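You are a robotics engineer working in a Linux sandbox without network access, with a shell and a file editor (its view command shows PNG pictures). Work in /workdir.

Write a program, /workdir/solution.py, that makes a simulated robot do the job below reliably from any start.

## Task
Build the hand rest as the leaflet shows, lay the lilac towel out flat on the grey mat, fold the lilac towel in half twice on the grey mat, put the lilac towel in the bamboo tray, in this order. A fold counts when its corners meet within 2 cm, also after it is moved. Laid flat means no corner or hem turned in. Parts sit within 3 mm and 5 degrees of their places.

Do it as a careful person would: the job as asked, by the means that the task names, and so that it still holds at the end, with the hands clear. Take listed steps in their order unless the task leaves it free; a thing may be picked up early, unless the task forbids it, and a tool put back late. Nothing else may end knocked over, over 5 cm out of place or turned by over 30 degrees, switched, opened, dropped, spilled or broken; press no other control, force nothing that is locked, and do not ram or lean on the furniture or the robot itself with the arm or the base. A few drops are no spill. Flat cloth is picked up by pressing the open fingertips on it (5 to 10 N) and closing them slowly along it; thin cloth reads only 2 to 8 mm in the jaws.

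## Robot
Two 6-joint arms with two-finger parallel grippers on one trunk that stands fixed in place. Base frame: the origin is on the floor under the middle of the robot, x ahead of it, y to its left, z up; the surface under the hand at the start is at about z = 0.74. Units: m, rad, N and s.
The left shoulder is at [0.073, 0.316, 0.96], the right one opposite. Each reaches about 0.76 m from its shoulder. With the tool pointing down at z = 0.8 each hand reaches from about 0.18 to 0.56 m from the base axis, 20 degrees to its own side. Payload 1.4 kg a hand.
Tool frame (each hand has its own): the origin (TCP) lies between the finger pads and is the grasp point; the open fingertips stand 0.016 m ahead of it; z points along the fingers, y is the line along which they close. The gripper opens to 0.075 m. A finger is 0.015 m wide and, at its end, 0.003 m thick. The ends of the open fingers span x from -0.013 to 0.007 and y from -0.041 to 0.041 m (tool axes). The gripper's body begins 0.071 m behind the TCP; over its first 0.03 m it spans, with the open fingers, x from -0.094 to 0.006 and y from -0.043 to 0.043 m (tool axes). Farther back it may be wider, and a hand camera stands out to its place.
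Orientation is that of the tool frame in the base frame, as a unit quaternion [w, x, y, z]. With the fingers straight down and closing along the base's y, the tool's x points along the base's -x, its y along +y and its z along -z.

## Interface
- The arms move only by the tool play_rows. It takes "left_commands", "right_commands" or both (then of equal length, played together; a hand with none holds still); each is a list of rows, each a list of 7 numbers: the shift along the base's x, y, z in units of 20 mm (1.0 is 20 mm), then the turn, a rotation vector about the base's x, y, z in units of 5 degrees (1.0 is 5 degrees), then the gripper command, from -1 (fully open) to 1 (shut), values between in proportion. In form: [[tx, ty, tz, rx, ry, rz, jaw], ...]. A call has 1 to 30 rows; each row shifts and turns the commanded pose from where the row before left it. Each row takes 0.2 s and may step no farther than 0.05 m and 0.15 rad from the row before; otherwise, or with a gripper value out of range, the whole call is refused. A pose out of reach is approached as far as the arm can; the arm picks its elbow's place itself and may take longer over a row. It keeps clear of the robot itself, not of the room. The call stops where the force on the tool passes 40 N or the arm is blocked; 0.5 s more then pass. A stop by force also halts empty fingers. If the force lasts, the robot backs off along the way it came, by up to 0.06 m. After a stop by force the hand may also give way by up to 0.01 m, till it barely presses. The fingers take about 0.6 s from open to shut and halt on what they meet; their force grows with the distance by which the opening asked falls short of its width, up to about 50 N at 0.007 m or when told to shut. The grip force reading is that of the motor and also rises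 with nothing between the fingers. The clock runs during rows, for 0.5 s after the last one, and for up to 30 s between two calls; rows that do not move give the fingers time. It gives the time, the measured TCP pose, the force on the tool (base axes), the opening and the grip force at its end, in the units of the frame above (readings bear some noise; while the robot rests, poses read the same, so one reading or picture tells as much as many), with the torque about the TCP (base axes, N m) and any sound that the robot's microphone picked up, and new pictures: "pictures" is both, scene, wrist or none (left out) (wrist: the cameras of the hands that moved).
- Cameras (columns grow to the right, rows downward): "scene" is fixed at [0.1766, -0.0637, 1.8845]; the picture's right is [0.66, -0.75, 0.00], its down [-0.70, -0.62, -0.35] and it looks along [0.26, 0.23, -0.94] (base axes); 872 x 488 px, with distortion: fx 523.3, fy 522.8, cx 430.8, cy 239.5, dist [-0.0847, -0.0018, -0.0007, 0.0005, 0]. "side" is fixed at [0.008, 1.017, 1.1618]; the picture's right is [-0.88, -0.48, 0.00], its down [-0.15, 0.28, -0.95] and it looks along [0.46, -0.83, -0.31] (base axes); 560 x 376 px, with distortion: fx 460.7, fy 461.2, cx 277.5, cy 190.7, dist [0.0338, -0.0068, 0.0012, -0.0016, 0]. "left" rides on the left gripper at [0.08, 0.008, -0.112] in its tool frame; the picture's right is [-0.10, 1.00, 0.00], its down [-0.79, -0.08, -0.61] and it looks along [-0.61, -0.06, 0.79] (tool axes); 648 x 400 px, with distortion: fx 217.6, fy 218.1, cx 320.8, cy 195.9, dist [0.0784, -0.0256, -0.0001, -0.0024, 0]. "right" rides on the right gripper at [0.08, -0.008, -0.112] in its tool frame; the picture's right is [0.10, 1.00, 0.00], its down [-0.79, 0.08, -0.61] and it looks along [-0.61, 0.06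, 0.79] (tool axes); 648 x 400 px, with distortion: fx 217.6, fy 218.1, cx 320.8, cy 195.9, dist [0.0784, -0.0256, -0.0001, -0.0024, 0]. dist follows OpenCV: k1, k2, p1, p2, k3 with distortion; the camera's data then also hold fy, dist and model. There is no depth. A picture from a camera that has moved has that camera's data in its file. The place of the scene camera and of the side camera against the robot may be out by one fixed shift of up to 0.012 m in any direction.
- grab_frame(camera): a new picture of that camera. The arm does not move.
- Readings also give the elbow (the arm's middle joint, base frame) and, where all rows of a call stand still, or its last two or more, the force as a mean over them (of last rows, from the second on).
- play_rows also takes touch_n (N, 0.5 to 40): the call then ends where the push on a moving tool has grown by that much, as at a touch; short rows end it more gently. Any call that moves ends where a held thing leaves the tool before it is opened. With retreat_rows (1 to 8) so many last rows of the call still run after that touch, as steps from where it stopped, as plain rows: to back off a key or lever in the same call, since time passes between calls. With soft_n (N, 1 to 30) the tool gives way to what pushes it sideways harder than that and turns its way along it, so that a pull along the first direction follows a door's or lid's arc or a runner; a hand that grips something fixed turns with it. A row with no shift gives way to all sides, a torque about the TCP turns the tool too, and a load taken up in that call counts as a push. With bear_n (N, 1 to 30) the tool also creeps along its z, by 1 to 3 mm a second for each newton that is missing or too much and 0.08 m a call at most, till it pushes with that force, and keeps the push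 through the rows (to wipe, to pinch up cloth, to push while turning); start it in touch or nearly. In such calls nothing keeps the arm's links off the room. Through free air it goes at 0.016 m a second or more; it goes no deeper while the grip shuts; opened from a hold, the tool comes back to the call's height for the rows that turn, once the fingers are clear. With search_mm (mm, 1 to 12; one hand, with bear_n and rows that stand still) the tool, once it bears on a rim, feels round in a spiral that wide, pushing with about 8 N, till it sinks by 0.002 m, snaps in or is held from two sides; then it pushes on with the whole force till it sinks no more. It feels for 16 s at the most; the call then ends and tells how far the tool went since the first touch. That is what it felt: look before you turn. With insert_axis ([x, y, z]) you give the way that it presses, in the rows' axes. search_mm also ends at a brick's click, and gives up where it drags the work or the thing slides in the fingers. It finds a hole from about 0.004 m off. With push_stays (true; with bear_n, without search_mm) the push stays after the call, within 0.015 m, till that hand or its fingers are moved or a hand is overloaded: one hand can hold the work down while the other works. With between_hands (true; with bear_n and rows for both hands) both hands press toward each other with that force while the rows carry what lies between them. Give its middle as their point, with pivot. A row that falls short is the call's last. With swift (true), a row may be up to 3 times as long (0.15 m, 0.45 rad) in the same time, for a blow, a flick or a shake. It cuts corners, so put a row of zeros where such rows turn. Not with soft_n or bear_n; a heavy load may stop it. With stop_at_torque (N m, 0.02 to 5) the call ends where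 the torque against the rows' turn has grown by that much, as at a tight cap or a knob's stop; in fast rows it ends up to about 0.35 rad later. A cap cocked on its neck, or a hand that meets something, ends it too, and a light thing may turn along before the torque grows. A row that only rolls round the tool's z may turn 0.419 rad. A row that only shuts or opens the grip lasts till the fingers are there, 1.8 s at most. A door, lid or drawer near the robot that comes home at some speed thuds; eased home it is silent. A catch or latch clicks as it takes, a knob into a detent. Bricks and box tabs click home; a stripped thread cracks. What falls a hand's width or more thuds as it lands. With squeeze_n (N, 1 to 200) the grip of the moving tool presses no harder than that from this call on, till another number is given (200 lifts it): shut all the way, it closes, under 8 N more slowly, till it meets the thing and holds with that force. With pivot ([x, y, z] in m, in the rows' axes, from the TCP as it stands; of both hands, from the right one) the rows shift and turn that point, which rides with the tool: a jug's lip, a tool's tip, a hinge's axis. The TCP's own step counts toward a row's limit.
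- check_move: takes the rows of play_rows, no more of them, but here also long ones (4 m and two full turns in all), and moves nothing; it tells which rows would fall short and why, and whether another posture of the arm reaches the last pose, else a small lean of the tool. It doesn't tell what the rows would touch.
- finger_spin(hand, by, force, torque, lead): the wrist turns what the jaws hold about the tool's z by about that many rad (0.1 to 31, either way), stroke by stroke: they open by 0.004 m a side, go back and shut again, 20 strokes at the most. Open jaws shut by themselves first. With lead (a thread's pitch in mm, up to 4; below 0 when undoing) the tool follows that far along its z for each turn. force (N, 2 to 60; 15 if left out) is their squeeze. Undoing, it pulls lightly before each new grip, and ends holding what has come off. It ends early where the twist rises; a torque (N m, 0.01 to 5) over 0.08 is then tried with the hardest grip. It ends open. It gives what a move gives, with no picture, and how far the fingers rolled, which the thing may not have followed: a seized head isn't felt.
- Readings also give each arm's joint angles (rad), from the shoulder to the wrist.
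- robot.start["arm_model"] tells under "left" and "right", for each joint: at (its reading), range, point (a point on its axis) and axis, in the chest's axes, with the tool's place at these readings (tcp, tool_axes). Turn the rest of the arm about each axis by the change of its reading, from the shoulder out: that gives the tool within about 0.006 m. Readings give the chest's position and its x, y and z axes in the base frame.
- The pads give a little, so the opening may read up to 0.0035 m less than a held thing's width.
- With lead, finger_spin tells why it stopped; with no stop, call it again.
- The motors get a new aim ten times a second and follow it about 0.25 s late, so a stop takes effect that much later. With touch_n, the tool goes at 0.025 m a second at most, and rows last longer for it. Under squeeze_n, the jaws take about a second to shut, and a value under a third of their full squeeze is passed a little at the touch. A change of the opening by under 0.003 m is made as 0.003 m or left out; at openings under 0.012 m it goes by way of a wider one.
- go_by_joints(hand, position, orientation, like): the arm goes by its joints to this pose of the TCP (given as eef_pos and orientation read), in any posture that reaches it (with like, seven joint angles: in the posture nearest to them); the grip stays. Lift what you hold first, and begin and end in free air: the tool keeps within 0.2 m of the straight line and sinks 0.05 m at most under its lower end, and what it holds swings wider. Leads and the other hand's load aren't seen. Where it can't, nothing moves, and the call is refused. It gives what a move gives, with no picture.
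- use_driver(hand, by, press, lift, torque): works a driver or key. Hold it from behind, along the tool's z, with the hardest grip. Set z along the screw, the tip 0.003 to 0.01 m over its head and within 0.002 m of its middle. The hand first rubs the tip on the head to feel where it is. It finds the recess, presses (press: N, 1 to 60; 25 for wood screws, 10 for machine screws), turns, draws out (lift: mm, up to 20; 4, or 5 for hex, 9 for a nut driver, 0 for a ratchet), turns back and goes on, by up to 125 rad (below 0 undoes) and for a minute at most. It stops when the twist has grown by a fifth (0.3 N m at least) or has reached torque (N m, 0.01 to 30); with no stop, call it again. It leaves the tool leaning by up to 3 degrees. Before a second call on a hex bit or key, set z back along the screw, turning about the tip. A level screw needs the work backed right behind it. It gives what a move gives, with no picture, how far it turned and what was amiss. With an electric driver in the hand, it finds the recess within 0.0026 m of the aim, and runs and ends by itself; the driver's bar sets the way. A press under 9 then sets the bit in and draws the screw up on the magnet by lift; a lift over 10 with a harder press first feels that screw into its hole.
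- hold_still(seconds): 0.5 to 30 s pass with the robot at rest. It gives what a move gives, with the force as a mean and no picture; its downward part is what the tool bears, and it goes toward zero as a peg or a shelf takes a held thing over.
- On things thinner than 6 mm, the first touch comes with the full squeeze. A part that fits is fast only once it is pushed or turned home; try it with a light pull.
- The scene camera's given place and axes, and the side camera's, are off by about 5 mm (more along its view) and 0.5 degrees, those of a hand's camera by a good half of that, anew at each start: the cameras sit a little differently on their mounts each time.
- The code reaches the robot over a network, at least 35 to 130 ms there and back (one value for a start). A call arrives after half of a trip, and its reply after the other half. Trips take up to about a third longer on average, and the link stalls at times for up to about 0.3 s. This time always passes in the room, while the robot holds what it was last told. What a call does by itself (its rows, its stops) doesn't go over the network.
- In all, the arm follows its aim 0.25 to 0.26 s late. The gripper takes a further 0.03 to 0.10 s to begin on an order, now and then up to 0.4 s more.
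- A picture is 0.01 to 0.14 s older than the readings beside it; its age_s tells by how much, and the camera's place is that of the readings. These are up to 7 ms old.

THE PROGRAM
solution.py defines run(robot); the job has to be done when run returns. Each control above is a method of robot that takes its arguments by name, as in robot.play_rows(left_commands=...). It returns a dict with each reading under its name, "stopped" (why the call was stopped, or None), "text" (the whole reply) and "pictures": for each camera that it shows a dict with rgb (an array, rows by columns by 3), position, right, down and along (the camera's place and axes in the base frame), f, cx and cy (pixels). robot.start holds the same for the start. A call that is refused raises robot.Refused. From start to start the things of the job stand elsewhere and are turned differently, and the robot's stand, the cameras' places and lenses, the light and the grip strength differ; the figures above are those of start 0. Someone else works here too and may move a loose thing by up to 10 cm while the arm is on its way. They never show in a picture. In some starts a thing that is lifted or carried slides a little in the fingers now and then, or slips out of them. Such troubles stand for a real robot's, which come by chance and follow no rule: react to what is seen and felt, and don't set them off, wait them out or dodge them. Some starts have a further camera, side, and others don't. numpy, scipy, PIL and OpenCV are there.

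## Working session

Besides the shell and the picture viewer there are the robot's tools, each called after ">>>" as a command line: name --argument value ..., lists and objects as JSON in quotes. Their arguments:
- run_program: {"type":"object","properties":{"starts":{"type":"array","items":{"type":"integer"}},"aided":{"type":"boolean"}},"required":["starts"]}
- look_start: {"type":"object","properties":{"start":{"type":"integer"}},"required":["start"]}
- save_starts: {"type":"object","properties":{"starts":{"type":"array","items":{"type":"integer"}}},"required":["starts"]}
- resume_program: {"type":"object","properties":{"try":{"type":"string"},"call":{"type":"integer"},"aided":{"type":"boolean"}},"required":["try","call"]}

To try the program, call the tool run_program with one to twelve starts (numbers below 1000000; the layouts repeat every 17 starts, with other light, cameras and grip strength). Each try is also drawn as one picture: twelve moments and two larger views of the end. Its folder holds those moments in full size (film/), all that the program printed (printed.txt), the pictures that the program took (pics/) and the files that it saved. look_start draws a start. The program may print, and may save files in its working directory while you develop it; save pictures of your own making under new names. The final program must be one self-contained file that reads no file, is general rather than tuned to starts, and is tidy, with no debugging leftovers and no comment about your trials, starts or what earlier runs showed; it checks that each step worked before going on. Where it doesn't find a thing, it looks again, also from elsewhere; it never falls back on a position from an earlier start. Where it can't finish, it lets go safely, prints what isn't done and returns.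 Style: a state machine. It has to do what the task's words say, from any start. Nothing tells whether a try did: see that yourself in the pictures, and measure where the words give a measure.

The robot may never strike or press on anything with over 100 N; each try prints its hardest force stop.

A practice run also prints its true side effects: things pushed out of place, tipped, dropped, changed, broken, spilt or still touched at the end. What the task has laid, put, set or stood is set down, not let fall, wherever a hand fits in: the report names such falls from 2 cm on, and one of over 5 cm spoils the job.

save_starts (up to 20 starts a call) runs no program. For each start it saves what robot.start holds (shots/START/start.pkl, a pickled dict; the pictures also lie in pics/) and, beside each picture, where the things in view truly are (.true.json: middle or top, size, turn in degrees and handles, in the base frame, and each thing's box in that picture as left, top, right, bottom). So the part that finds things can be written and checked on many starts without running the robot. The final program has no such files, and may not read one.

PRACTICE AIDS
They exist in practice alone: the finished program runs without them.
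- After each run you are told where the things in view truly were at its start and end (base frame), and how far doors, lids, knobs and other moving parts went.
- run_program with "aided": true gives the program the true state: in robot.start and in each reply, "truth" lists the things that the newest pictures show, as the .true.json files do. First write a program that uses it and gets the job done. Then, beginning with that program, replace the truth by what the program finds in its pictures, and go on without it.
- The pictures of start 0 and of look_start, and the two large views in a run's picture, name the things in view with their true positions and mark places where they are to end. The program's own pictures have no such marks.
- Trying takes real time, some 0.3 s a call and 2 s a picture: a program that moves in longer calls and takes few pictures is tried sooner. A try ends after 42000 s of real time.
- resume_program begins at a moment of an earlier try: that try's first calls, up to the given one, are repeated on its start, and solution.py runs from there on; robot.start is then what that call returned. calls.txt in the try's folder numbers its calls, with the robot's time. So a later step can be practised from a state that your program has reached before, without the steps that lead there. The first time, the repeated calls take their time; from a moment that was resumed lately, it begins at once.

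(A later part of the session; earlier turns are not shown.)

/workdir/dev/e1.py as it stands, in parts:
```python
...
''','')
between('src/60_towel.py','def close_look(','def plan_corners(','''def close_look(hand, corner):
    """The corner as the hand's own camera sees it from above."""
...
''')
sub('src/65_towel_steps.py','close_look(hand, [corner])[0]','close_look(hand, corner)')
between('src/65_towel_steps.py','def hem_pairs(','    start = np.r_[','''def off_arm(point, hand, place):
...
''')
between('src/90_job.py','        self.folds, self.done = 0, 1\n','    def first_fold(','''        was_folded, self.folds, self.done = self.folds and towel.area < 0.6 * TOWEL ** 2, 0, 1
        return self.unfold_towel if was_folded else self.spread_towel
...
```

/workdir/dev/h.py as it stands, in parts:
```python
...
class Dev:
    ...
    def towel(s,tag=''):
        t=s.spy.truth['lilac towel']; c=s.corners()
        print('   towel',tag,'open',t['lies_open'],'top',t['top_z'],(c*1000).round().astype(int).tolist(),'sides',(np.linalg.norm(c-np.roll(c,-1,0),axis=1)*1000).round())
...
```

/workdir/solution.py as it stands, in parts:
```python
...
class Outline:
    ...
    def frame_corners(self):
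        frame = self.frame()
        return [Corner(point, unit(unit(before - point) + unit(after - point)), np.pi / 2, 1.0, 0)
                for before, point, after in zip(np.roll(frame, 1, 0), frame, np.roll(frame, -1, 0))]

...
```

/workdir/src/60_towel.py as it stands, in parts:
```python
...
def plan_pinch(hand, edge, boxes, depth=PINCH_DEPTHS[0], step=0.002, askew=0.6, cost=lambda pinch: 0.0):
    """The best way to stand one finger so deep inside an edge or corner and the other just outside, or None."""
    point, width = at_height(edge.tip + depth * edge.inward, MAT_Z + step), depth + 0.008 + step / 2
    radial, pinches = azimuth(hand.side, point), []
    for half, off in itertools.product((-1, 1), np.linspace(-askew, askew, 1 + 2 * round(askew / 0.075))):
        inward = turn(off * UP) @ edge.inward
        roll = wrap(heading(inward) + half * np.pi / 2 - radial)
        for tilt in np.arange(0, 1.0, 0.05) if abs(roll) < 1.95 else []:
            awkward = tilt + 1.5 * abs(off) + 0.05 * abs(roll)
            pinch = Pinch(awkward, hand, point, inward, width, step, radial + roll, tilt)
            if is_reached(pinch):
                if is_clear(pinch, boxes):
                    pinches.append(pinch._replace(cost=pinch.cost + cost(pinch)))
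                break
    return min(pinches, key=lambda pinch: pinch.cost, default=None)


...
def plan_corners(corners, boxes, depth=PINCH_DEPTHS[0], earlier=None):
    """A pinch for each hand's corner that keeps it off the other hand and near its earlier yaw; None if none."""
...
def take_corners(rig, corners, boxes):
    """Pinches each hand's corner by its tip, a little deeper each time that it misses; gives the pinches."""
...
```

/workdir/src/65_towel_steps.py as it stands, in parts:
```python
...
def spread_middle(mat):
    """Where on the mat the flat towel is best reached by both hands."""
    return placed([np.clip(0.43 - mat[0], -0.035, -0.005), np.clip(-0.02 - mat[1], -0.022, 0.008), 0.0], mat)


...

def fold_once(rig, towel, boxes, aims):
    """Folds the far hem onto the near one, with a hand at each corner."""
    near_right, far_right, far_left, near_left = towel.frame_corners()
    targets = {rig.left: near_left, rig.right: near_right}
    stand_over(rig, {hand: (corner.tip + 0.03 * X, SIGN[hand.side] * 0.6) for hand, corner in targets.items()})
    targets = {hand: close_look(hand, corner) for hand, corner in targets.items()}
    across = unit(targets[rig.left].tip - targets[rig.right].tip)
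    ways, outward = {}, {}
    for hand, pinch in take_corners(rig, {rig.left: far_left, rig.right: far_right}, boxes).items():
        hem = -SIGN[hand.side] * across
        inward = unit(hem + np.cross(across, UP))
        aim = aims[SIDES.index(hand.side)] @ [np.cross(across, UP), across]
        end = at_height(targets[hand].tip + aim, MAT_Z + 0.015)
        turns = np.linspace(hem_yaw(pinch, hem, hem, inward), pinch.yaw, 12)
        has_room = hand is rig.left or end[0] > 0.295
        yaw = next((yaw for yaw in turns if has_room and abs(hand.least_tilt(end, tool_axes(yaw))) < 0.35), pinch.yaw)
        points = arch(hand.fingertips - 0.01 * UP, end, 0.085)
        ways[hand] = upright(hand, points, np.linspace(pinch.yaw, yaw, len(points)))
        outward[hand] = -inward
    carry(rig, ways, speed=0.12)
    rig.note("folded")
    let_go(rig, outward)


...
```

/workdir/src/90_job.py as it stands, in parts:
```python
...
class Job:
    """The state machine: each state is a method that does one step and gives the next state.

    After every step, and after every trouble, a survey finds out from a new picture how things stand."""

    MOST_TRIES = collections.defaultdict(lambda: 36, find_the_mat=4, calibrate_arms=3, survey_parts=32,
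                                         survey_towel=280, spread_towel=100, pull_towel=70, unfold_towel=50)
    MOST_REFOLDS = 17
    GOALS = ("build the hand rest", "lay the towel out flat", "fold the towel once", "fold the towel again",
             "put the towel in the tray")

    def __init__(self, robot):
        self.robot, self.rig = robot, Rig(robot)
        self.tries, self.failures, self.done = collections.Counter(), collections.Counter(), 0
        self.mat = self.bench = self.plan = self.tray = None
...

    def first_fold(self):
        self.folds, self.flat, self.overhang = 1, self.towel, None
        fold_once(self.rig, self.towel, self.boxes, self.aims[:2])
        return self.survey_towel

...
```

```bash
cd /workdir && python3 - <<'E'
import re
p='src/60_towel.py'; s=open(p).read()
s=s.replace("np.arange(0, 1.0, 0.05) if abs(roll)","np.linspace(0, 0.7, 15) if abs(roll)"); open(p,'w').write(s)
p='src/65_towel_steps.py'; s=open(p).read()
s=s.replace("np.clip(0.43 - mat[0], -0.035, -0.005)","np.clip(0.43 - mat[0], -0.04, -0.005)")
s=s.replace('''def fold_once(rig, towel, boxes, aims):
    """Folds the far hem onto the near one, with a hand at each corner."""
    near_right, far_right, far_left, near_left = towel.frame_corners()
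''','''def far_corners(rig, towel):
    return dict(zip((rig.right, rig.left), towel.frame_corners()[1:3]))


def fold_once(rig, towel, boxes, aims):
    """Folds the far hem onto the near one, with a hand at each corner."""
    near_right, _, _, near_left = towel.frame_corners()
''')
s=s.replace("take_corners(rig, {rig.left: far_left, rig.right: far_right}, boxes)","take_corners(rig, far_corners(rig, towel), boxes)")
s=s.replace("    return dict(zip((rig.right, rig.left), towel.frame_corners()[1:3]))\n","    _, far_right, far_left, _ = towel.frame_corners()\n    return {rig.left: far_left, rig.right: far_right}\n")
open(p,'w').write(s)
p='src/90_job.py'; s=open(p).read()
s=s.replace('''    def first_fold(self):
        self.folds,''','''    def first_fold(self):
        if plan_corners(far_corners(self.rig, self.towel), self.boxes) is None:
            return self.spread_towel
        self.folds,''')
s=s.replace('''survey_towel=280, spread_towel=100, pull_towel=70, unfold_towel=50)''','''survey_towel=300, spread_towel=120, pull_towel=70, unfold_towel=50,
                                         first_fold=70)''')
open(p,'w').write(s)
E
./build.sh && python3 dev/lint.py; diff my/clean_094.py solution.py
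```

```text
2491 solution.py
undefined set()
1318,1319c1318,1320
< NUDGES = np.vstack([0 * X, 0.0035 * arc(np.array([0, 3, 1, 4, 2, 5]) * np.pi / 3),
<                     0.007 * arc(np.array([0, 4, 2, 6, 1, 5, 3, 7]) * np.pi / 4)])
---
> # Where round its seat a part is tried, in turn.
> NUDGES = np.vstack([np.outer([-0.001, -0.0035, 0.0], X), 0.0035 * arc(np.array([0, 2, 4, 1, 5]) * np.pi / 3),
>                     0.0065 * arc(np.array([3, 0, 2, 4, 1, 5]) * np.pi / 3)])
1462a1464,1471
>     def feel(self, rim):
>         """Sets the part on this place, so that how high it sits in the fingers is known by feel."""
>         self.lower(rim, 0.014)
>         height = self.press(rim, 6) + 0.0015
>         if not -0.009 < height < 0.016:
>             raise Trouble("the %s did not meet its seat" % self.name)
>         self.seen_at(self.place.raised(-height))
> 
1464c1473
<         """Pushes the part home in a seat so deep; sight(seat) finds the seat anew from just above it.
---
>         """Pushes the part home in a seat so deep, measured from the rim aside of it.
1466,1472c1475
<         The part is first set on the rim beside the seat, so that how far it sinks is known by feel."""
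<         rim = seat.raised(depth).nudged(np.r_[aside, 0, 0, 0])
<         self.lower(rim, 0.012)
<         rim_height = self.press(rim, 6) + 0.0015
<         if not -0.009 < rim_height < 0.015:
<             raise Trouble("the %s did not meet its seat" % self.name)
<         self.seen_at(self.place.raised(-rim_height))
---
>         sight(seat) finds the seat anew from just above it."""
1473a1477
>             self.feel(seat.raised(depth).nudged(np.r_[aside, 0, 0, 0]))
1481c1485
<             if -0.008 < high < 0.002:
---
>             if -0.008 < high < 0.0:
1482a1487
>             self.go([self.place.raised(depth + 0.012 - np.clip(high, 0.0, 0.008))], speed=0.08)
1710a1716,1725
> def straighten(hand, foot, post):
>     """Closes the jaws loosely round a post's top from two sides, which tips it upright if it leans in its hole."""
>     radial = azimuth(hand.side, post.middle)
>     for yaw in radial + wrap(foot.yaw + np.array([1, -1]) * np.pi / 4 - radial, np.pi):
>         hand.opening = 0.068
>         hand.travel(*hand.route([post.points(0.018 * UP)], [tool_axes(yaw)])[0])
>         hand.grip(0.026, rows=5)
>         hand.grip(0.068)
> 
> 
1797c1812
<         for tilt in np.arange(0, 0.7, 0.05) if abs(roll) < 1.95 else []:
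---
>         for tilt in np.linspace(0, 0.7, 15) if abs(roll) < 1.95 else []:
1969,1971c1984,1987
< # Where the fingertips end the first fold, from the near corners: ahead and to the left. The right corner is laid a
< # little inward, as the upper layer goes round the inside of the second fold and comes out the farther for it.
< FOLD_ENDS = {"left": (0.003, -0.007), "right": (0.009, 0.026)}
---
> # Where the fingertips end the folds, ahead and to the left of what they fold onto: the near left corner, the near
> # right corner and then the left edge. The right corner is laid a little inward, as the upper layer goes round the
> # inside of the second fold and comes out the farther for it.
> FOLD_AIMS = np.array([[0.004, -0.005], [0.007, 0.029], [0.004, -0.016]])
1976c1992
<     return placed([np.clip(0.43 - mat[0], -0.035, -0.005), np.clip(-0.02 - mat[1], -0.022, 0.008), 0.0], mat)
---
>     return placed([np.clip(0.43 - mat[0], -0.04, -0.005), np.clip(-0.02 - mat[1], -0.022, 0.008), 0.0], mat)
2094c2110,2115
< def fold_once(rig, towel, boxes):
---
> def far_corners(rig, towel):
>     _, far_right, far_left, _ = towel.frame_corners()
>     return {rig.left: far_left, rig.right: far_right}
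> 
> 
> def fold_once(rig, towel, boxes, aims):
2096c2117
<     near_right, far_right, far_left, near_left = towel.frame_corners()
---
>     near_right, _, _, near_left = towel.frame_corners()
2102c2123
<     for hand, pinch in take_corners(rig, {rig.left: far_left, rig.right: far_right}, boxes).items():
---
>     for hand, pinch in take_corners(rig, far_corners(rig, towel), boxes).items():
2105c2126,2127
<         end = at_height(targets[hand].tip + np.dot(FOLD_ENDS[hand.side], [np.cross(across, UP), across]), MAT_Z + 0.015)
---
>         aim = aims[SIDES.index(hand.side)] @ [np.cross(across, UP), across]
>         end = at_height(targets[hand].tip + aim, MAT_Z + 0.015)
2131c2153
< def fold_again(rig, towel, boxes):
---
> def fold_again(rig, towel, boxes, aim):
2159,2160c2181,2182
<     short = 0.016 + 7 * (np.clip(hand.width, 0.0038, 0.005) - 0.0042)
<     end = target.tip + short * target.inward + ((hand.fingertips - seen.tip) @ along + 0.003) * along
---
>     short = 7 * (np.clip(hand.width, 0.0038, 0.005) - 0.0042) - aim[1]
>     end = target.tip + short * target.inward + ((hand.fingertips - seen.tip) @ along + aim[0]) * along
2168a2191,2198
> def better_aims(aims, overhang, outermost, bottom):
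>     """The aims for the next try, moved a little against where the layers' corners have come to lie this time."""
>     misses = np.array([[overhang - 0.009, -outermost[1] / 2 - 0.005],
>                        [0.005 - outermost[0], -outermost[1] - 0.011],
>                        [bottom[0] - 0.003, -bottom[1]]])
>     return np.clip(aims + np.clip(misses / 4, -0.003, 0.003), FOLD_AIMS - 0.008, FOLD_AIMS + 0.008)
> 
> 
2220c2250,2251
<                                          survey_towel=280, spread_towel=100, pull_towel=70, unfold_towel=50)
---
>                                          survey_towel=300, spread_towel=120, pull_towel=70, unfold_towel=50,
>                                          first_fold=70)
2231c2262
<         self.folds, self.pulled, self.tried_places = 0, False, []
---
>         self.folds, self.aims, self.pulled, self.tried_places = 0, FOLD_AIMS, False, []
2304c2335
<             return self.fit_cushion
---
>             return self.straighten_posts if self.failures["fit_cushion"] else self.fit_cushion
2332a2364,2369
>     def straighten_posts(self):
>         self.failures.clear()
>         for post in self.bench.seated():
>             straighten(self.rig.left, self.bench.foot, post)
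>         return self.survey_parts
> 
2398a2436,2437
>         if plan_corners(far_corners(self.rig, self.towel), self.boxes) is None:
>             return self.spread_towel
2400c2439
<         fold_once(self.rig, self.towel, self.boxes)
---
>         fold_once(self.rig, self.towel, self.boxes, self.aims[:2])
2417c2456
<         fold_again(self.rig, self.towel, self.boxes)
---
>         fold_again(self.rig, self.towel, self.boxes, self.aims[2])
2423,2424c2462,2466
<         gap = corner.gap(corner.bottom_reckoned(self.overhang[0]))
<         return self.fold_anew if gap > FOLD_GAP + 0.008 and self.may_fold_anew else self.put_away
---
>         bottom = corner.bottom_reckoned(self.overhang[0])
>         if corner.gap(bottom) < FOLD_GAP + 0.008 or not self.may_fold_anew:
>             return self.put_away
>         self.aims = (self.aims + better_aims(self.aims, self.overhang[0], corner.upper[-1], bottom)) / 2
>         return self.fold_anew
2437d2478
<             gap = corner.gap(bottom or corner.bottom_reckoned(self.overhang[0]))
2439c2480,2481
<             if gap < FOLD_GAP - margin:
---
>             bottom = bottom or corner.bottom_reckoned(self.overhang[0])
>             if corner.gap(bottom) < FOLD_GAP - margin:
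2440a2483
>             self.aims = better_aims(self.aims, self.overhang[0], corner.upper[-1], bottom)
```

```bash
cd /workdir && cp solution.py my/clean_107.py && cp -r src my/src_ctx17
```

```text
(no output)
```

>>> run_program --starts '[172,173,174,175,176,177,178,179,180,181,182,183]'

```text
start 172: the program ran to its end; ended at 905 s after 452 calls; force stops 0; side effects: none; picture: runs/107_start172/film.png
truly, at the start (base frame, m): hand rest foot middle [0.381, 0.238, 0.749], turned 84.0 degrees; wrist cushion middle [0.63, 0.198, 0.76], turned 3.0 degrees; gold post middle [0.485, 0.31, 0.772], turned -2.0 degrees; gold post middle [0.636, 0.278, 0.772], turned -178.0 degrees; gold post middle [0.346, 0.414, 0.772], turned -141.0 degrees; lilac towel middle [0.43, -0.365, 0.759], its own corners [[0.523, -0.297, 0.743], [0.468, -0.412, 0.743], [0.462, -0.482, 0.745], [0.324, -0.272, 0.749]], 36% lying open; grey mat top [0.512, -0.05, 0.741], turned -90.0 degrees; tray top [0.677, -0.38, 0.745], turned -90.0 degrees
truly, at the end (base frame, m): hand rest foot middle [0.409, 0.361, 0.749], turned 54.0 degrees; wrist cushion middle [0.41, 0.361, 0.821], turned 54.0 degrees; gold post middle [0.451, 0.417, 0.779], turned 13.0 degrees; gold post middle [0.409, 0.361, 0.779], turned -164.0 degrees; gold post middle [0.368, 0.304, 0.779], turned -162.0 degrees; lilac towel middle [0.688, -0.378, 0.757], its own corners [[0.615, -0.306, 0.754], [0.62, -0.296, 0.763], [0.628, -0.311, 0.766], [0.62, -0.31, 0.748]], 27% lying open; grey mat top [0.512, -0.05, 0.741], turned -90.0 degrees; tray top [0.677, -0.38, 0.745], turned -90.0 degrees

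start 173: the program ran to its end; ended at 4253 s after 2059 calls; force stops 0; side effects: none; picture: runs/107_start173/film.png
truly, at the start (base frame, m): hand rest foot middle [0.641, 0.435, 0.749], turned 78.0 degrees; wrist cushion middle [0.494, 0.513, 0.76], turned 64.0 degrees; gold post middle [0.383, 0.397, 0.772], turned -6.0 degrees; gold post middle [0.342, 0.414, 0.772], turned 12.0 degrees; gold post middle [0.388, 0.564, 0.772], turned -144.0 degrees; lilac towel middle [0.442, -0.239, 0.759], its own corners [[0.511, -0.144, 0.743], [0.48, -0.274, 0.743], [0.515, -0.323, 0.746], [0.297, -0.2, 0.75]], 35% lying open; grey mat top [0.512, 0.1, 0.741], turned -90.0 degrees; tray top [0.677, -0.23, 0.745], turned -90.0 degrees
truly, at the end (base frame, m): hand rest foot middle [0.472, 0.457, 0.749], turned 157.0 degrees; wrist cushion middle [0.472, 0.457, 0.821], turned -23.0 degrees; gold post middle [0.536, 0.429, 0.779], turned -54.0 degrees; gold post middle [0.471, 0.457, 0.779], turned 11.0 degrees; gold post middle [0.407, 0.485, 0.779], turned -156.0 degrees; lilac towel middle [0.685, -0.236, 0.757], its own corners [[0.616, -0.166, 0.763], [0.626, -0.165, 0.751], [0.632, -0.16, 0.753], [0.621, -0.151, 0.749]], 28% lying open; grey mat top [0.512, 0.1, 0.741], turned -90.0 degrees; tray top [0.677, -0.23, 0.745], turned -90.0 degrees
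place foot: the foot is not in the hand
place foot: the foot is not where it was
fit post: the post is not in the hand
spread towel: the towel slipped out of the fingers
unfold towel: the towel could not be pinched

start 174: the program ran to its end; ended at 955 s after 510 calls; force stops 0; side effects: none; picture: runs/107_start174/film.png
truly, at the start (base frame, m): hand rest foot middle [0.438, 0.254, 0.749], turned 3.0 degrees; wrist cushion middle [0.497, 0.426, 0.76], turned 62.0 degrees; gold post middle [0.285, 0.263, 0.772], turned -144.0 degrees; gold post middle [0.32, 0.411, 0.772], turned -6.0 degrees; gold post middle [0.262, 0.48, 0.772], turned 33.0 degrees; lilac towel middle [0.353, -0.375, 0.76], its own corners [[0.427, -0.286, 0.743], [0.387, -0.411, 0.743], [0.424, -0.462, 0.746], [0.212, -0.331, 0.751]], 34% lying open; grey mat top [0.412, 0.0, 0.741], turned -90.0 degrees; tray top [0.577, -0.33, 0.745], turned -90.0 degrees; bamboo tray middle [0.577, -0.33, 0.752], turned -90.0 degrees
truly, at the end (base frame, m): hand rest foot middle [0.435, 0.516, 0.749], turned 63.0 degrees; wrist cushion middle [0.434, 0.515, 0.821], turned 63.0 degrees; gold post middle [0.402, 0.453, 0.779], turned -106.0 degrees; gold post middle [0.466, 0.578, 0.779], turned 6.0 degrees; gold post middle [0.434, 0.516, 0.779], turned 21.0 degrees; lilac towel middle [0.583, -0.333, 0.757], its own corners [[0.514, -0.26, 0.754], [0.507, -0.27, 0.748], [0.511, -0.275, 0.769], [0.506, -0.263, 0.757]], 27% lying open; grey mat top [0.412, 0.0, 0.741], turned -90.0 degrees; tray top [0.577, -0.33, 0.745], turned -90.0 degrees

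start 175: the program ran to its end; ended at 1832 s after 894 calls; force stops 0; side effects: none; picture: runs/107_start175/film.png
truly, at the start (base frame, m): hand rest foot middle [0.508, 0.223, 0.75], turned -34.0 degrees; wrist cushion middle [0.545, 0.417, 0.76], turned 38.0 degrees; gold post middle [0.297, 0.236, 0.772], turned -71.0 degrees; gold post middle [0.324, 0.344, 0.772], turned -22.0 degrees; gold post middle [0.38, 0.306, 0.772], turned 90.0 degrees; lilac towel middle [0.369, -0.29, 0.759], its own corners [[0.456, -0.215, 0.743], [0.41, -0.335, 0.743], [0.414, -0.399, 0.747], [0.248, -0.214, 0.748]], 35% lying open; grey mat top [0.462, 0.0, 0.741], turned -90.0 degrees; tray top [0.627, -0.33, 0.745], turned -90.0 degrees; bamboo tray middle [0.627, -0.33, 0.752], turned -90.0 degrees
truly, at the end (base frame, m): hand rest foot middle [0.437, 0.494, 0.749], turned 26.0 degrees; wrist cushion middle [0.437, 0.495, 0.821], turned 27.0 degrees; gold post middle [0.374, 0.463, 0.779], turned -30.0 degrees; gold post middle [0.5, 0.526, 0.779], turned -96.0 degrees; gold post middle [0.437, 0.495, 0.779], turned 115.0 degrees; lilac towel middle [0.631, -0.325, 0.757], its own corners [[0.562, -0.248, 0.755], [0.562, -0.256, 0.749], [0.561, -0.261, 0.766], [0.562, -0.253, 0.76]], 25% lying open; grey mat top [0.462, 0.0, 0.741], turned -90.0 degrees; tray top [0.627, -0.33, 0.745], turned -90.0 degrees
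spread towel: the towel slipped out of the fingers
spread towel: the towel slipped out of the fingers
spread towel: a hand did not get over the towel

start 176: the program ran to its end; ended at 613 s after 347 calls; force stops 0; side effects: none; picture: runs/107_start176/film.png
truly, at the start (base frame, m): hand rest foot middle [0.553, 0.252, 0.75], turned 123.0 degrees; wrist cushion middle [0.565, 0.485, 0.76], turned 18.0 degrees; gold post middle [0.395, 0.343, 0.772], turned 165.0 degrees; gold post middle [0.336, 0.367, 0.772], turned -79.0 degrees; gold post middle [0.376, 0.445, 0.772], turned 54.0 degrees; lilac towel middle [0.381, -0.246, 0.76], its own corners [[0.458, -0.172, 0.744], [0.412, -0.275, 0.742], [0.43, -0.348, 0.749], [0.272, -0.162, 0.749]], 32% lying open; grey mat top [0.462, 0.05, 0.741], turned -90.0 degrees; tray top [0.627, -0.28, 0.745], turned -90.0 degrees
truly, at the end (base frame, m): hand rest foot middle [0.392, 0.568, 0.749], turned -147.0 degrees; wrist cushion middle [0.393, 0.568, 0.821], turned 33.0 degrees; gold post middle [0.333, 0.53, 0.779], turned -162.0 degrees; gold post middle [0.392, 0.568, 0.779], turned -54.0 degrees; gold post middle [0.451, 0.606, 0.779], turned -6.0 degrees; lilac towel middle [0.637, -0.276, 0.757], its own corners [[0.564, -0.204, 0.753], [0.56, -0.215, 0.749], [0.561, -0.219, 0.766], [0.565, -0.203, 0.759]], 27% lying open; grey mat top [0.462, 0.05, 0.741], turned -90.0 degrees; tray top [0.627, -0.28, 0.745], turned -90.0 degrees

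start 177: the program ran to its end; ended at 443 s after 260 calls; force stops 0; side effects: none; picture: runs/107_start177/film.png
truly, at the start (base frame, m): hand rest foot middle [0.443, 0.247, 0.749], turned -165.0 degrees; wrist cushion middle [0.509, 0.427, 0.76], turned 13.0 degrees; gold post middle [0.282, 0.334, 0.772], turned 173.0 degrees; gold post middle [0.312, 0.422, 0.772], turned 31.0 degrees; gold post middle [0.301, 0.253, 0.772], turned -93.0 degrees; lilac towel middle [0.416, -0.357, 0.761], its own corners [[0.507, -0.294, 0.743], [0.453, -0.402, 0.743], [0.451, -0.466, 0.748], [0.314, -0.263, 0.75]], 32% lying open; grey mat top [0.462, 0.0, 0.741], turned -90.0 degrees; tray top [0.627, -0.33, 0.745], turned -90.0 degrees
truly, at the end (base frame, m): hand rest foot middle [0.461, 0.312, 0.749], turned 179.0 degrees; wrist cushion middle [0.46, 0.311, 0.821], turned -1.0 degrees; gold post middle [0.461, 0.311, 0.779], turned 166.0 degrees; gold post middle [0.391, 0.313, 0.779], turned 8.0 degrees; gold post middle [0.531, 0.31, 0.779], turned -99.0 degrees; lilac towel middle [0.626, -0.326, 0.757], its own corners [[0.563, -0.252, 0.76], [0.549, -0.275, 0.767], [0.546, -0.262, 0.752], [0.548, -0.26, 0.757]], 27% lying open; grey mat top [0.462, 0.0, 0.741], turned -90.0 degrees; tray top [0.627, -0.33, 0.745], turned -90.0 degrees

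start 178: the program ran to its end; ended at 491 s after 286 calls; force stops 0; side effects: none; picture: runs/107_start178/film.png
truly, at the start (base frame, m): hand rest foot middle [0.546, 0.151, 0.75], turned -97.0 degrees; wrist cushion middle [0.565, 0.325, 0.76], turned 173.0 degrees; gold post middle [0.353, 0.402, 0.772], turned -68.0 degrees; gold post middle [0.61, 0.404, 0.772], turned 33.0 degrees; gold post middle [0.43, 0.191, 0.772], turned 13.0 degrees; lilac towel middle [0.386, -0.367, 0.76], its own corners [[0.453, -0.279, 0.743], [0.421, -0.407, 0.743], [0.447, -0.472, 0.743], [0.269, -0.305, 0.749]], 33% lying open; grey mat top [0.462, -0.05, 0.741], turned -90.0 degrees; tray top [0.627, -0.38, 0.745], turned -90.0 degrees
truly, at the end (base frame, m): hand rest foot middle [0.447, 0.502, 0.749], turned -7.0 degrees; wrist cushion middle [0.447, 0.502, 0.821], turned 173.0 degrees; gold post middle [0.516, 0.494, 0.779], turned 16.0 degrees; gold post middle [0.377, 0.511, 0.779], turned 57.0 degrees; gold post middle [0.446, 0.502, 0.779], turned 55.0 degrees; lilac towel middle [0.63, -0.397, 0.757], its own corners [[0.552, -0.328, 0.756], [0.552, -0.338, 0.768], [0.553, -0.346, 0.748], [0.551, -0.334, 0.752]], 27% lying open; grey mat top [0.462, -0.05, 0.741], turned -90.0 degrees; tray top [0.627, -0.38, 0.745], turned -90.0 degrees
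fit post: the post is not in the hand

start 179: the program ran to its end; ended at 437 s after 250 calls; force stops 0; side effects: none; picture: runs/107_start179/film.png
truly, at the start (base frame, m): hand rest foot middle [0.358, 0.209, 0.75], turned -142.0 degrees; wrist cushion middle [0.518, 0.466, 0.76], turned -54.0 degrees; gold post middle [0.486, 0.254, 0.772], turned 67.0 degrees; gold post middle [0.331, 0.426, 0.772], turned -113.0 degrees; gold post middle [0.549, 0.217, 0.772], turned 18.0 degrees; lilac towel middle [0.331, -0.374, 0.76], its own corners [[0.396, -0.282, 0.743], [0.375, -0.415, 0.742], [0.401, -0.467, 0.744], [0.184, -0.339, 0.748]], 37% lying open; grey mat top [0.412, 0.0, 0.741], turned -90.0 degrees; tray top [0.577, -0.33, 0.745], turned -90.0 degrees; leaflet middle [0.759, 0.191, 0.873], turned -83.0 degrees
truly, at the end (base frame, m): hand rest foot middle [0.384, 0.363, 0.749], turned -142.0 degrees; wrist cushion middle [0.383, 0.362, 0.821], turned -142.0 degrees; gold post middle [0.328, 0.32, 0.779], turned 78.0 degrees; gold post middle [0.44, 0.405, 0.779], turned -122.0 degrees; gold post middle [0.384, 0.362, 0.779], turned -51.0 degrees; lilac towel middle [0.584, -0.326, 0.757], its own corners [[0.508, -0.256, 0.757], [0.518, -0.254, 0.753], [0.511, -0.267, 0.748], [0.509, -0.257, 0.763]], 26% lying open; grey mat top [0.412, 0.0, 0.741], turned -90.0 degrees; tray top [0.577, -0.33, 0.745], turned -90.0 degrees

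start 180: the program ran to its end; ended at 4982 s after 2425 calls; force stops 0; side effects: none; picture: runs/107_start180/film.png
truly, at the start (base frame, m): hand rest foot middle [0.406, 0.179, 0.75], turned -71.0 degrees; wrist cushion middle [0.452, 0.402, 0.76], turned 105.0 degrees; gold post middle [0.28, 0.196, 0.772], turned -83.0 degrees; gold post middle [0.315, 0.314, 0.772], turned 177.0 degrees; gold post middle [0.269, 0.285, 0.772], turned -50.0 degrees; lilac towel middle [0.335, -0.423, 0.76], its own corners [[0.387, -0.315, 0.743], [0.398, -0.442, 0.743], [0.424, -0.491, 0.746], [0.201, -0.398, 0.749]], 32% lying open; grey mat top [0.412, -0.05, 0.741], turned -90.0 degrees; tray top [0.577, -0.38, 0.745], turned -90.0 degrees; bamboo tray middle [0.577, -0.38, 0.752], turned -90.0 degrees
truly, at the end (base frame, m): hand rest foot middle [0.5, 0.236, 0.749], turned 3.0 degrees; wrist cushion middle [0.5, 0.237, 0.821], turned -177.0 degrees; gold post middle [0.5, 0.236, 0.779], turned -66.0 degrees; gold post middle [0.569, 0.24, 0.779], turned 167.0 degrees; gold post middle [0.43, 0.232, 0.779], turned -55.0 degrees; lilac towel middle [0.578, -0.393, 0.758], its own corners [[0.499, -0.341, 0.748], [0.505, -0.327, 0.755], [0.49, -0.348, 0.753], [0.501, -0.331, 0.767]], 26% lying open; grey mat top [0.412, -0.05, 0.741], turned -90.0 degrees; tray top [0.577, -0.38, 0.745], turned -90.0 degrees
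unfold towel: a hand with the towel was stopped on its way
spread towel: a hand with the towel was stopped on its way
spread towel: a hand with the towel was stopped on its way
unfold towel: the towel could not be pinched
spread towel: the towel slipped out of the fingers
spread towel: a corner of the towel could not be pinched
unfold towel: the towel could not be pinched
spread towel: a hand did not get down to the towel
spread towel: a hand did not get over the towel
spread towel: a hand with the towel was stopped on its way
spread towel: a hand did not get over the towel
unfold towel: a hand with the towel was stopped on its way
unfold towel: a hand with the towel was stopped on its way
unfold towel: a hand with the towel was stopped on its way
Not done: the towel does not lie in the tray with its corners within 2 cm

start 181: the program ran to its end; ended at 4802 s after 2387 calls; force stops 0; side effects: none; picture: runs/107_start181/film.png
truly, at the start (base frame, m): hand rest foot middle [0.565, 0.281, 0.749], turned -134.0 degrees; wrist cushion middle [0.539, 0.493, 0.76], turned -172.0 degrees; gold post middle [0.302, 0.44, 0.772], turned 109.0 degrees; gold post middle [0.278, 0.315, 0.772], turned -21.0 degrees; gold post middle [0.349, 0.235, 0.772], turned 127.0 degrees; lilac towel middle [0.4, -0.357, 0.761], its own corners [[0.476, -0.276, 0.743], [0.438, -0.402, 0.743], [0.459, -0.46, 0.752], [0.271, -0.292, 0.747]], 33% lying open; grey mat top [0.462, 0.0, 0.741], turned -90.0 degrees; tray top [0.627, -0.33, 0.745], turned -90.0 degrees
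truly, at the end (base frame, m): hand rest foot middle [0.482, 0.35, 0.749], turned -179.0 degrees; wrist cushion middle [0.483, 0.349, 0.821], turned -179.0 degrees; gold post middle [0.553, 0.351, 0.779], turned 177.0 degrees; gold post middle [0.483, 0.35, 0.779], turned -17.0 degrees; gold post middle [0.412, 0.349, 0.779], turned -167.0 degrees; lilac towel middle [0.62, -0.319, 0.757], its own corners [[0.556, -0.254, 0.748], [0.551, -0.256, 0.765], [0.542, -0.248, 0.758], [0.553, -0.239, 0.76]], 27% lying open; grey mat top [0.462, 0.0, 0.741], turned -90.0 degrees; tray top [0.627, -0.33, 0.745], turned -90.0 degrees
fit post: the post is not in the hand
stand post: the post is not in the hand
stand post: the left hand was stopped on its way
fit post: the post is not in the hand
first fold: the towel slipped out of the fingers
first fold: a hand with the towel was stopped on its way
spread towel: the towel slipped out of the fingers
spread towel: the towel slipped out of the fingers
first fold: a hand with the towel was stopped on its way
unfold towel: the towel could not be pinched
spread towel: a hand with the towel was stopped on its way
spread towel: the towel slipped out of the fingers

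start 182: the program ran to its end; ended at 657 s after 347 calls; force stops 0; side effects: none; picture: runs/107_start182/film.png
truly, at the start (base frame, m): hand rest foot middle [0.419, 0.344, 0.749], turned 5.0 degrees; wrist cushion middle [0.409, 0.523, 0.76], turned 23.0 degrees; gold post middle [0.406, 0.256, 0.772], turned -168.0 degrees; gold post middle [0.286, 0.349, 0.772], turned -92.0 degrees; gold post middle [0.505, 0.264, 0.772], turned 27.0 degrees; lilac towel middle [0.383, -0.278, 0.759], its own corners [[0.479, -0.212, 0.745], [0.421, -0.321, 0.743], [0.403, -0.403, 0.743], [0.287, -0.179, 0.75]], 36% lying open; grey mat top [0.462, 0.05, 0.741], turned -90.0 degrees; tray top [0.627, -0.28, 0.745], turned -90.0 degrees; bamboo tray middle [0.627, -0.28, 0.752], turned -90.0 degrees
truly, at the end (base frame, m): hand rest foot middle [0.449, 0.399, 0.749], turned 5.0 degrees; wrist cushion middle [0.448, 0.4, 0.821], turned 5.0 degrees; gold post middle [0.519, 0.405, 0.779], turned -166.0 degrees; gold post middle [0.449, 0.4, 0.779], turned -90.0 degrees; gold post middle [0.379, 0.394, 0.779], turned 48.0 degrees; lilac towel middle [0.627, -0.28, 0.757], its own corners [[0.552, -0.223, 0.748], [0.551, -0.211, 0.76], [0.555, -0.21, 0.764], [0.554, -0.216, 0.769]], 26% lying open; grey mat top [0.462, 0.05, 0.741], turned -90.0 degrees; tray top [0.627, -0.28, 0.745], turned -90.0 degrees

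start 183: the program ran to its end; ended at 916 s after 464 calls; force stops 0; side effects: none; picture: runs/107_start183/film.png
truly, at the start (base frame, m): hand rest foot middle [0.543, 0.184, 0.75], turned 22.0 degrees; wrist cushion middle [0.484, 0.371, 0.76], turned 153.0 degrees; gold post middle [0.354, 0.191, 0.772], turned 122.0 degrees; gold post middle [0.307, 0.284, 0.772], turned 37.0 degrees; gold post middle [0.328, 0.425, 0.772], turned 48.0 degrees; lilac towel middle [0.406, -0.406, 0.76], its own corners [[0.474, -0.311, 0.743], [0.444, -0.439, 0.743], [0.47, -0.498, 0.749], [0.274, -0.355, 0.75]], 33% lying open; grey mat top [0.462, -0.05, 0.741], turned -90.0 degrees; tray top [0.627, -0.38, 0.745], turned -90.0 degrees
truly, at the end (base frame, m): hand rest foot middle [0.446, 0.514, 0.749], turned -8.0 degrees; wrist cushion middle [0.446, 0.514, 0.821], turned 172.0 degrees; gold post middle [0.376, 0.524, 0.779], turned 178.0 degrees; gold post middle [0.445, 0.514, 0.779], turned 72.0 degrees; gold post middle [0.515, 0.504, 0.779], turned 48.0 degrees; lilac towel middle [0.641, -0.384, 0.757], its own corners [[0.571, -0.322, 0.766], [0.569, -0.31, 0.76], [0.57, -0.311, 0.754], [0.566, -0.321, 0.748]], 27% lying open; grey mat top [0.462, -0.05, 0.741], turned -90.0 degrees; tray top [0.632, -0.386, 0.745], turned -90.0 degrees
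```

```bash
cd /workdir && cat dev/gap.py && cat > my/ends_107.txt <<'E'
172 [[0.615, -0.306, 0.754], [0.62, -0.296, 0.763], [0.628, -0.311, 0.766], [0.62, -0.31, 0.748]]
173 [[0.616, -0.166, 0.763], [0.626, -0.165, 0.751], [0.632, -0.16, 0.753], [0.621, -0.151, 0.749]]
174 [[0.514, -0.26, 0.754], [0.507, -0.27, 0.748], [0.511, -0.275, 0.769], [0.506, -0.263, 0.757]]
175 [[0.562, -0.248, 0.755], [0.562, -0.256, 0.749], [0.561, -0.261, 0.766], [0.562, -0.253, 0.76]]
176 [[0.564, -0.204, 0.753], [0.56, -0.215, 0.749], [0.561, -0.219, 0.766], [0.565, -0.203, 0.759]]
177 [[0.563, -0.252, 0.76], [0.549, -0.275, 0.767], [0.546, -0.262, 0.752], [0.548, -0.26, 0.757]]
178 [[0.552, -0.328, 0.756], [0.552, -0.338, 0.768], [0.553, -0.346, 0.748], [0.551, -0.334, 0.752]]
179 [[0.508, -0.256, 0.757], [0.518, -0.254, 0.753], [0.511, -0.267, 0.748], [0.509, -0.257, 0.763]]
180 [[0.499, -0.341, 0.748], [0.505, -0.327, 0.755], [0.49, -0.348, 0.753], [0.501, -0.331, 0.767]]
181 [[0.556, -0.254, 0.748], [0.551, -0.256, 0.765], [0.542, -0.248, 0.758], [0.553, -0.239, 0.76]]
182 [[0.552, -0.223, 0.748], [0.551, -0.211, 0.76], [0.555, -0.21, 0.764], [0.554, -0.216, 0.769]]
183 [[0.571, -0.322, 0.766], [0.569, -0.31, 0.76], [0.57, -0.311, 0.754], [0.566, -0.321, 0.748]]
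E
python3 dev/gap.py < my/ends_107.txt
```

```text
import sys,numpy as np,json
for l in sys.stdin:
    k,c=l.split(' ',1); c=np.array(json.loads(c)); d=c[:,None]-c
    print(k,'G %.1f'%(1000*np.linalg.norm(d[...,:2],axis=2).max()),'3D %.1f'%(1000*np.linalg.norm(d,axis=2).max()))
172 G 17.0 3D 20.5
173 G 17.1 3D 21.1
174 G 15.3 3D 22.0
175 G 13.0 3D 17.7
176 G 16.5 3D 20.1
177 G 26.9 3D 27.8
178 G 18.0 3D 21.6
179 G 14.8 3D 18.1
180 G 25.8 3D 25.9
181 G 17.1 3D 19.4
182 G 13.3 3D 22.2
183 G 12.2 3D 18.7
```

```bash
cd /workdir && cat dev/t_rep.py && cat src/50_towel_sight.py && ls runs/107_start177/pics | tail -12
```

```text
from t_un import *
def nums(run): return [('%03d'%n) for n in sorted(int(os.path.basename(f).split('_')[0]) for f in glob.glob(f'/workdir/runs/{run}/pics/*_scene.png'))]
def setup(run):
    v=pic(run,nums(run)[1]); mat,ch=find_mat(v); g=mat_colour([v.nudged(ch)],mat)
    def get(n):
        v=pic(run,n); v.grey=g; return v.nudged(ch)
    return mat,get
if __name__=='__main__':
  for run in sys.argv[1:]:
    mat,get=setup(run); flat=None; oh=[0,0]; print('\n##',run,end='')
    for n in nums(run)[6:]:
        v=get(n); t=Outline.find(v,Chart(mat[:2] + [-0.32, -0.65], mat[:2] + [0.42, 0.35], 0.002))
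        if t.is_rectangle(*FLAT): flat=t; print(f'\n{n} F',end=' ')
        elif t.is_rectangle(*HALF) and flat: oh=t.overhang(flat); print(f'{n} H {oh[0]*1e3:.0f},{oh[1]*1e3:.0f}',end=' ')
        elif t.is_rectangle(*QUARTER):
            tr=t.middle[1]<mat[1]-0.2; c=OpenCorner(v,t.middle,TRAY_Z if tr else MAT_Z); b=c.bottom_reckoned(oh[0])
            print(n,'T' if tr else 'Q',f'{c.gap(b)*1e3:.0f}',*(['[%.0f %.0f]'%tuple(1e3*np.array(u)) for u in [*c.upper[1::2],b]] if tr else []),end=' ')
        else: print('.',end='')
# ---------------------------------------------------------------------------------------------
# Seeing the towel and the tray
# ---------------------------------------------------------------------------------------------

Corner = collections.namedtuple("Corner", "tip inward angle score place")


class Outline:
    """The towel's outline on the table, run through anticlockwise in even steps."""

    STEP = 0.002

    def __init__(self, chart, mask, unknown, z):
        contour = max(cv2.findContours(mask.astype(np.uint8), cv2.RETR_EXTERNAL, cv2.CHAIN_APPROX_NONE)[0], key=len)
        cells = contour[::-1 if cv2.contourArea(contour, True) < 0 else 1, 0]
        points = ndimage.gaussian_filter1d(chart.place(cells), 1.5, axis=0, mode="wrap")
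        run = np.r_[0.0, np.cumsum(np.linalg.norm(np.diff(points, axis=0), axis=1))]
        even = np.arange(0, run[-1], self.STEP)
        self.points = np.stack([np.interp(even, run, points[:, 0]), np.interp(even, run, points[:, 1]),
                                np.full(len(even), z)], 1)
        self.seen = np.interp(even, run, grown(unknown, 3)[cells[:, 1], cells[:, 0]]) == 0
        self.area = cv2.contourArea(self.points[:, :2].astype(np.float32))
        self.middle = at_height(chart.points[mask].mean(0), z)

    @classmethod
    def find(cls, view, chart, z=CLOTH_Z):
        """The largest lilac patch in this part of the picture, or None."""
        tint = tints(view)
        signals = np.dstack([tint[..., :2].min(2), tint[..., 0] - tint[..., 1], tint[..., 2]])
        drawn, shown = chart.drawn(view, z, signals)
        lilac, reddish, bright = np.moveaxis(drawn, 2, 0)
        likely = shown & (lilac > 0.1) & (reddish < 0.25) & (bright > -0.5)
        core = largest(grown(likely, -0.004 / chart.cell))
        if core.sum() * chart.cell ** 2 < 6e-4:
            return None
        mask = shown & (lilac > 0.55 * np.median(lilac[core])) & (reddish < 0.3)
        mask &= bright > np.median(bright[core]) - 1.0
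        mask = grown(grown(ndimage.binary_fill_holes(mask), -1), 1)
        labels = ndimage.label(mask)[0]
        unknown = ~shown
        unknown[[0, -1]] = unknown[:, [0, -1]] = True
        return cls(chart, labels == np.bincount(labels[core]).argmax(), unknown, z)

    def corner_at(self, index, span):
        """How the outline would be read as two straight hems that meet here."""
        lines, crooked = [], 0.0
        for sign in (1, -1):
            some = (index + sign * np.arange(3, round(span / self.STEP))) % len(self.points)
            some = some[np.cumprod(self.seen[some]) > 0]
            if len(some) < 7:
                return None
            middle = self.points[some].mean(0)
            _, spread, axes = np.linalg.svd(self.points[some] - middle, full_matrices=False)
            lines.append((middle, axes[0] * np.sign(axes[0] @ (middle - self.points[index]))))
            crooked += spread[1] / np.sqrt(len(some))
        (ahead, onward), (behind, backward) = lines
        angle = np.arctan2(np.cross(onward, backward)[2], onward @ backward)
        if not 0.5 < angle < 2.4:
            return None
        tip = crossing(ahead, onward, behind, backward)
        blunt = np.linalg.norm(self.points - tip, axis=1).min()
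        misfit = ((angle - np.pi / 2) / 0.4) ** 2 + (blunt / 0.008) ** 2 + (crooked / 0.002) ** 2
        inward = unit(onward + backward)
        return Corner(tip + inward * max(0.0, blunt - 0.003), inward, angle, 1 / (1 + misfit), index)

    def corners(self, span=0.04):
        """The pointed places of the outline in their order, each scored as a corner of the cloth."""
        ahead, behind = (unit(np.roll(self.points, shift, 0) - self.points) for shift in (-7, 7))
        bend = np.pi - np.arctan2(np.cross(ahead, behind)[:, 2], (ahead * behind).sum(1)) % (2 * np.pi)
        peaks = np.flatnonzero((bend == ndimage.maximum_filter1d(bend, 21, mode="wrap")) & (bend > 0.55) & self.seen)
        return [corner for corner in (self.corner_at(index, span) for index in peaks) if corner]

    def outermost(self, inward, near=None):
        """The place of the outline that stands out farthest against this direction, as a blunt corner."""
        away = 0.0 if near is None else np.linalg.norm(self.points - near, axis=1) > 0.03
        index = np.argmin(self.points @ inward + away)
        return Corner(self.points[index], inward, np.pi, 0.08, index)

    def tips(self):
        """The corners, and the blunt places that stand out between them."""
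        tips = self.corners()
        for blunt in (self.outermost(bearing(angle)) for angle in np.arange(0, 2 * np.pi, np.pi / 8)):
            if all(norm(blunt.tip - other.tip) > 0.04 for other in tips):
                ahead, behind = self.points[(blunt.place + np.array([15, -15])) % len(self.points)]
                tips.append(blunt._replace(inward=np.cross(UP, unit(ahead - behind))))
        return tips

    def between(self, first, second):
        """The length of the outline from one corner on to another."""
        return (second.place - first.place) % len(self.points) * self.STEP

    def frame(self):
        """The four-sided figure that fits the outline: near right, far right, far left and near left corner."""
        box = cv2.boxPoints(cv2.minAreaRect(self.points[:, :2].astype(np.float32)))
        box = np.array(sorted((at_height(point, self.middle[2]) for point in box),
                              key=lambda point: heading(point - at_height(box.mean(0), 0))))
        sides = []
        for start, end in zip(box, np.roll(box, -1, 0)):
            local = Solid.level((start + end) / 2, heading(end - start))
            along, inward, _ = local.own(self.points).T
            near = (np.abs(along) < 0.4 * norm(end - start)) & (inward < 0.03)
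            slope, offset = np.polyfit(along[near], inward[near], 1) if near.sum() > 15 else (0.0, 0.0)
            sides.append((local.points(offset * Y), local.axes @ unit([1.0, slope, 0.0])))
        return np.array([crossing(*sides[k - 1], *sides[k]) for k in range(4)])

    def is_rectangle(self, depth, width, within):
        """Whether the towel lies as a rectangle of this size, squarely before the robot."""
        frame = self.frame()
        sides = np.linalg.norm(frame - np.roll(frame, -1, 0), axis=1)
        strays = [abs(cv2.pointPolygonTest(frame[:, :2].astype(np.float32), point[:2].tolist(), True))
                  for point in self.points]
        LOG("rectangle", sides, np.max(strays), heading(frame[1] - frame[0]))
        return (np.all(np.abs(sides - [depth, width] * 2) < within) and max(strays) < within
                and abs(heading(frame[1] + frame[2] - frame[0] - frame[3])) < 0.25)

    def frame_corners(self):
        frame = self.frame()
        return [Corner(point, unit(unit(before - point) + unit(after - point)), np.pi / 2, 1.0, 0)
                for before, point, after in zip(np.roll(frame, 1, 0), frame, np.roll(frame, -1, 0))]

    def edge_near(self, edge, length):
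        """The middle of the straight edge of this length that lies about there; None if there is none."""
        local = Solid.level(edge.tip, heading(edge.inward))
        inward, along, _ = local.own(self.points[self.seen]).T
        side = (np.abs(along) < 0.35 * length) & (np.abs(inward) < 0.025)
        if side.sum() < 20:
            return None
        slope, offset = np.polyfit(along[side], inward[side], 1)
        ends = [along[(np.abs(inward - offset - 0.028) < 0.016) & (np.abs(along - end) < 0.03)]
                for end in (length / 2, -length / 2)]
        if min(map(len, ends)) < 5:
            return None
        middle = np.mean([np.median(end) for end in ends])
        return edge._replace(tip=local.points([offset + slope * middle, middle, 0.0]),
                             inward=local.axes @ unit([1.0, -slope, 0.0]))

    def overhang(self, flat):
        """How far the doubled towel stands out over the near hem of the flat one, at its left and at its right."""
        near_right, _, _, near_left = flat.frame()
        ahead, across, _ = Solid.level(near_right, heading(near_left - near_right) - np.pi / 2).own(self.points).T
        return [-ahead[np.abs(across - at) < 0.012].min(initial=TOWEL) for at in (TOWEL - 0.03, 0.025)]

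    def beyond(self, solid, size):
        """How far the outline stands out over a level rectangle."""
        return float((np.abs(solid.own(self.points)[:, :2]) - np.array(size[:2]) / 2).max())


def top_edge(view, corner, along, inward):
    """The top layer's edge near a corner, as the innermost line where the cloth gets brighter: point and direction."""
    runs, depths, slopes = np.arange(0.004, 0.056, 0.002), np.arange(-0.012, 0.04, 0.001), np.linspace(-0.3, 0.3, 21)
    points = corner + runs[:, None] * along + (depths[:, None, None] + slopes[:, None] * runs)[..., None] * inward
    blue = np.log(blur(view.image[..., 2], 0.5) + 5)
    inside, outside = (sample(blue, view.pixels(points + side * inward)) for side in (0.0015, -0.0015))
    scores = np.clip(inside - outside, -0.08, 0.16).mean(2)
    best = scores.max(1)
    peaks = np.flatnonzero((best == ndimage.maximum_filter1d(best, 5)) & (best > 0.04))
    peak = peaks[-1] if len(peaks) else best.argmax()
    return corner + depths[peak] * inward, unit(along + slopes[scores[peak].argmax()] * inward)


class OpenCorner:
    """The near left corner of the twice folded towel, where its own four corners lie on one another.

    The top layer is the brightest, and lower ones show where they stand out. Places are told from the top layer's
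    corner, ahead and to the right."""

    def __init__(self, view, middle, level):
        self.level, self.outline = level, Outline.find(view, Chart.around(middle, 0.14, 0.001), level + 0.011)
        near_right, _, far_left, near_left = self.outline.frame()
        self.ahead, self.right = ahead, right = unit(far_left - near_left), unit(near_right - near_left)
        self.top = at_height(near_left + 0.01 * (ahead + right), level + 0.023)
        for _ in range(3):
            self.top = crossing(*top_edge(view, self.top, ahead, right), *top_edge(view, self.top, right, ahead))
        rounded = [self.outermost(self.outline, angle) for angle in (0.25, np.pi / 4, 1.3)]
        self.upper = np.vstack([[0.0, 0.0], np.array(rounded) - [0.0, 0.0015]])

    def own(self, outline):
        return (outline.points[outline.seen] - self.top) @ np.array([self.ahead, self.right]).T

    def outermost(self, outline, angle, reach=0.025):
        own = self.own(outline)
        return own[np.argmin(own @ bearing(angle)[:2] + np.maximum(own.max(1) - reach, 0.0) * 100)]

    def bottom_seen(self, view):
        """The bottom layer's corner in a picture from low down before it; None if it makes no step there."""
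        chart = Chart.around(self.top + 0.012 * (self.ahead + self.right), 0.05, 0.0005)
        low, high = (Outline.find(view, chart, self.level + height) for height in (0.003, 0.012))
        if not all(outline and outline.seen.any() for outline in (low, high)):
            return None
        ahead, right = self.outermost(low, 0.3, 0.04) - [0.001, 0.003]
        step = right - self.outermost(high, 1.3, 0.04)[1]
        return [ahead, self.upper[-1, 1] + step] if step > 0.004 else None

    def bottom_reckoned(self, overhang):
        """The hidden bottom corner is drawn in as far as the other layers have taken up its length."""
        ahead, right = self.own(self.outline).T
        width = right[np.abs(ahead - 0.025) < 0.012].max(initial=0.0)
        return [self.upper[1, 0] + max(0.003, overhang - 0.005), 1.6 * (width - 0.1405)]

    def gap(self, bottom):
        """The greatest distance between two of the corners."""
        corners = np.vstack([self.upper, bottom])
        LOG("corners", self.top, corners)
        return np.linalg.norm(corners - corners[:, None], axis=2).max()


def find_tray(view, mat):
    """The bamboo tray, which is redder than the table round it; None if it doesn't show."""
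    chart = Chart(mat[:2] + [-0.22, -0.65], mat[:2] + [0.42, 0.0], 0.003)
    red, blue, _ = np.moveaxis(chart.drawn(view, TABLE_Z + TRAY[2] - 0.004, tints(view))[0], 2, 0)
    wood, on_mat = blue < -0.2, chart.under(flat_outline(MAT_SIZE, mat, 0.02)[0])
    if not wood.any():
        return None
    redder = np.where(wood, ramp(red - np.median(red[wood]), 0.015, 0.085), 0.25 * ~on_mat)
    score, middle, yaw = chart.best_rectangle(redder, TRAY - 0.004, 0.018, np.radians(np.arange(-44, 46, 2)))
    LOG("tray", score, middle, yaw)
    return Solid.level(at_height(middle, TABLE_Z + TRAY[2] / 2), yaw) if score > 0.35 else None


def drop_before(mat):
    """The space before the mat, where the table ends, as a box."""
    return Solid.level(placed([-MAT_SIZE[0] / 2 - 0.124, 0.0, -0.05], mat), mat[3]), np.array([0.2, 2.0, 0.1])


def robot_stand():
    """The robot's own stand, as a box."""
    return Solid.level(STAND[2] / 2 * UP), STAND * [2, 2, 1]


def rim_of(tray):
    """The tray's four walls as boxes."""
    walls, size = [tray.spun(k * np.pi / 2) for k in range(4)], np.r_[TRAY_WALL, TRAY[1:]]
    return [(Solid(wall.points((TRAY[0] - TRAY_WALL) / 2 * X), wall.axes), size) for wall in walls]
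263_right.json
263_right.png
265_right.json
265_right.png
278_scene.json
278_scene.png
280_right.json
280_right.png
295_scene.json
295_scene.png
297_right.json
297_right.png
```

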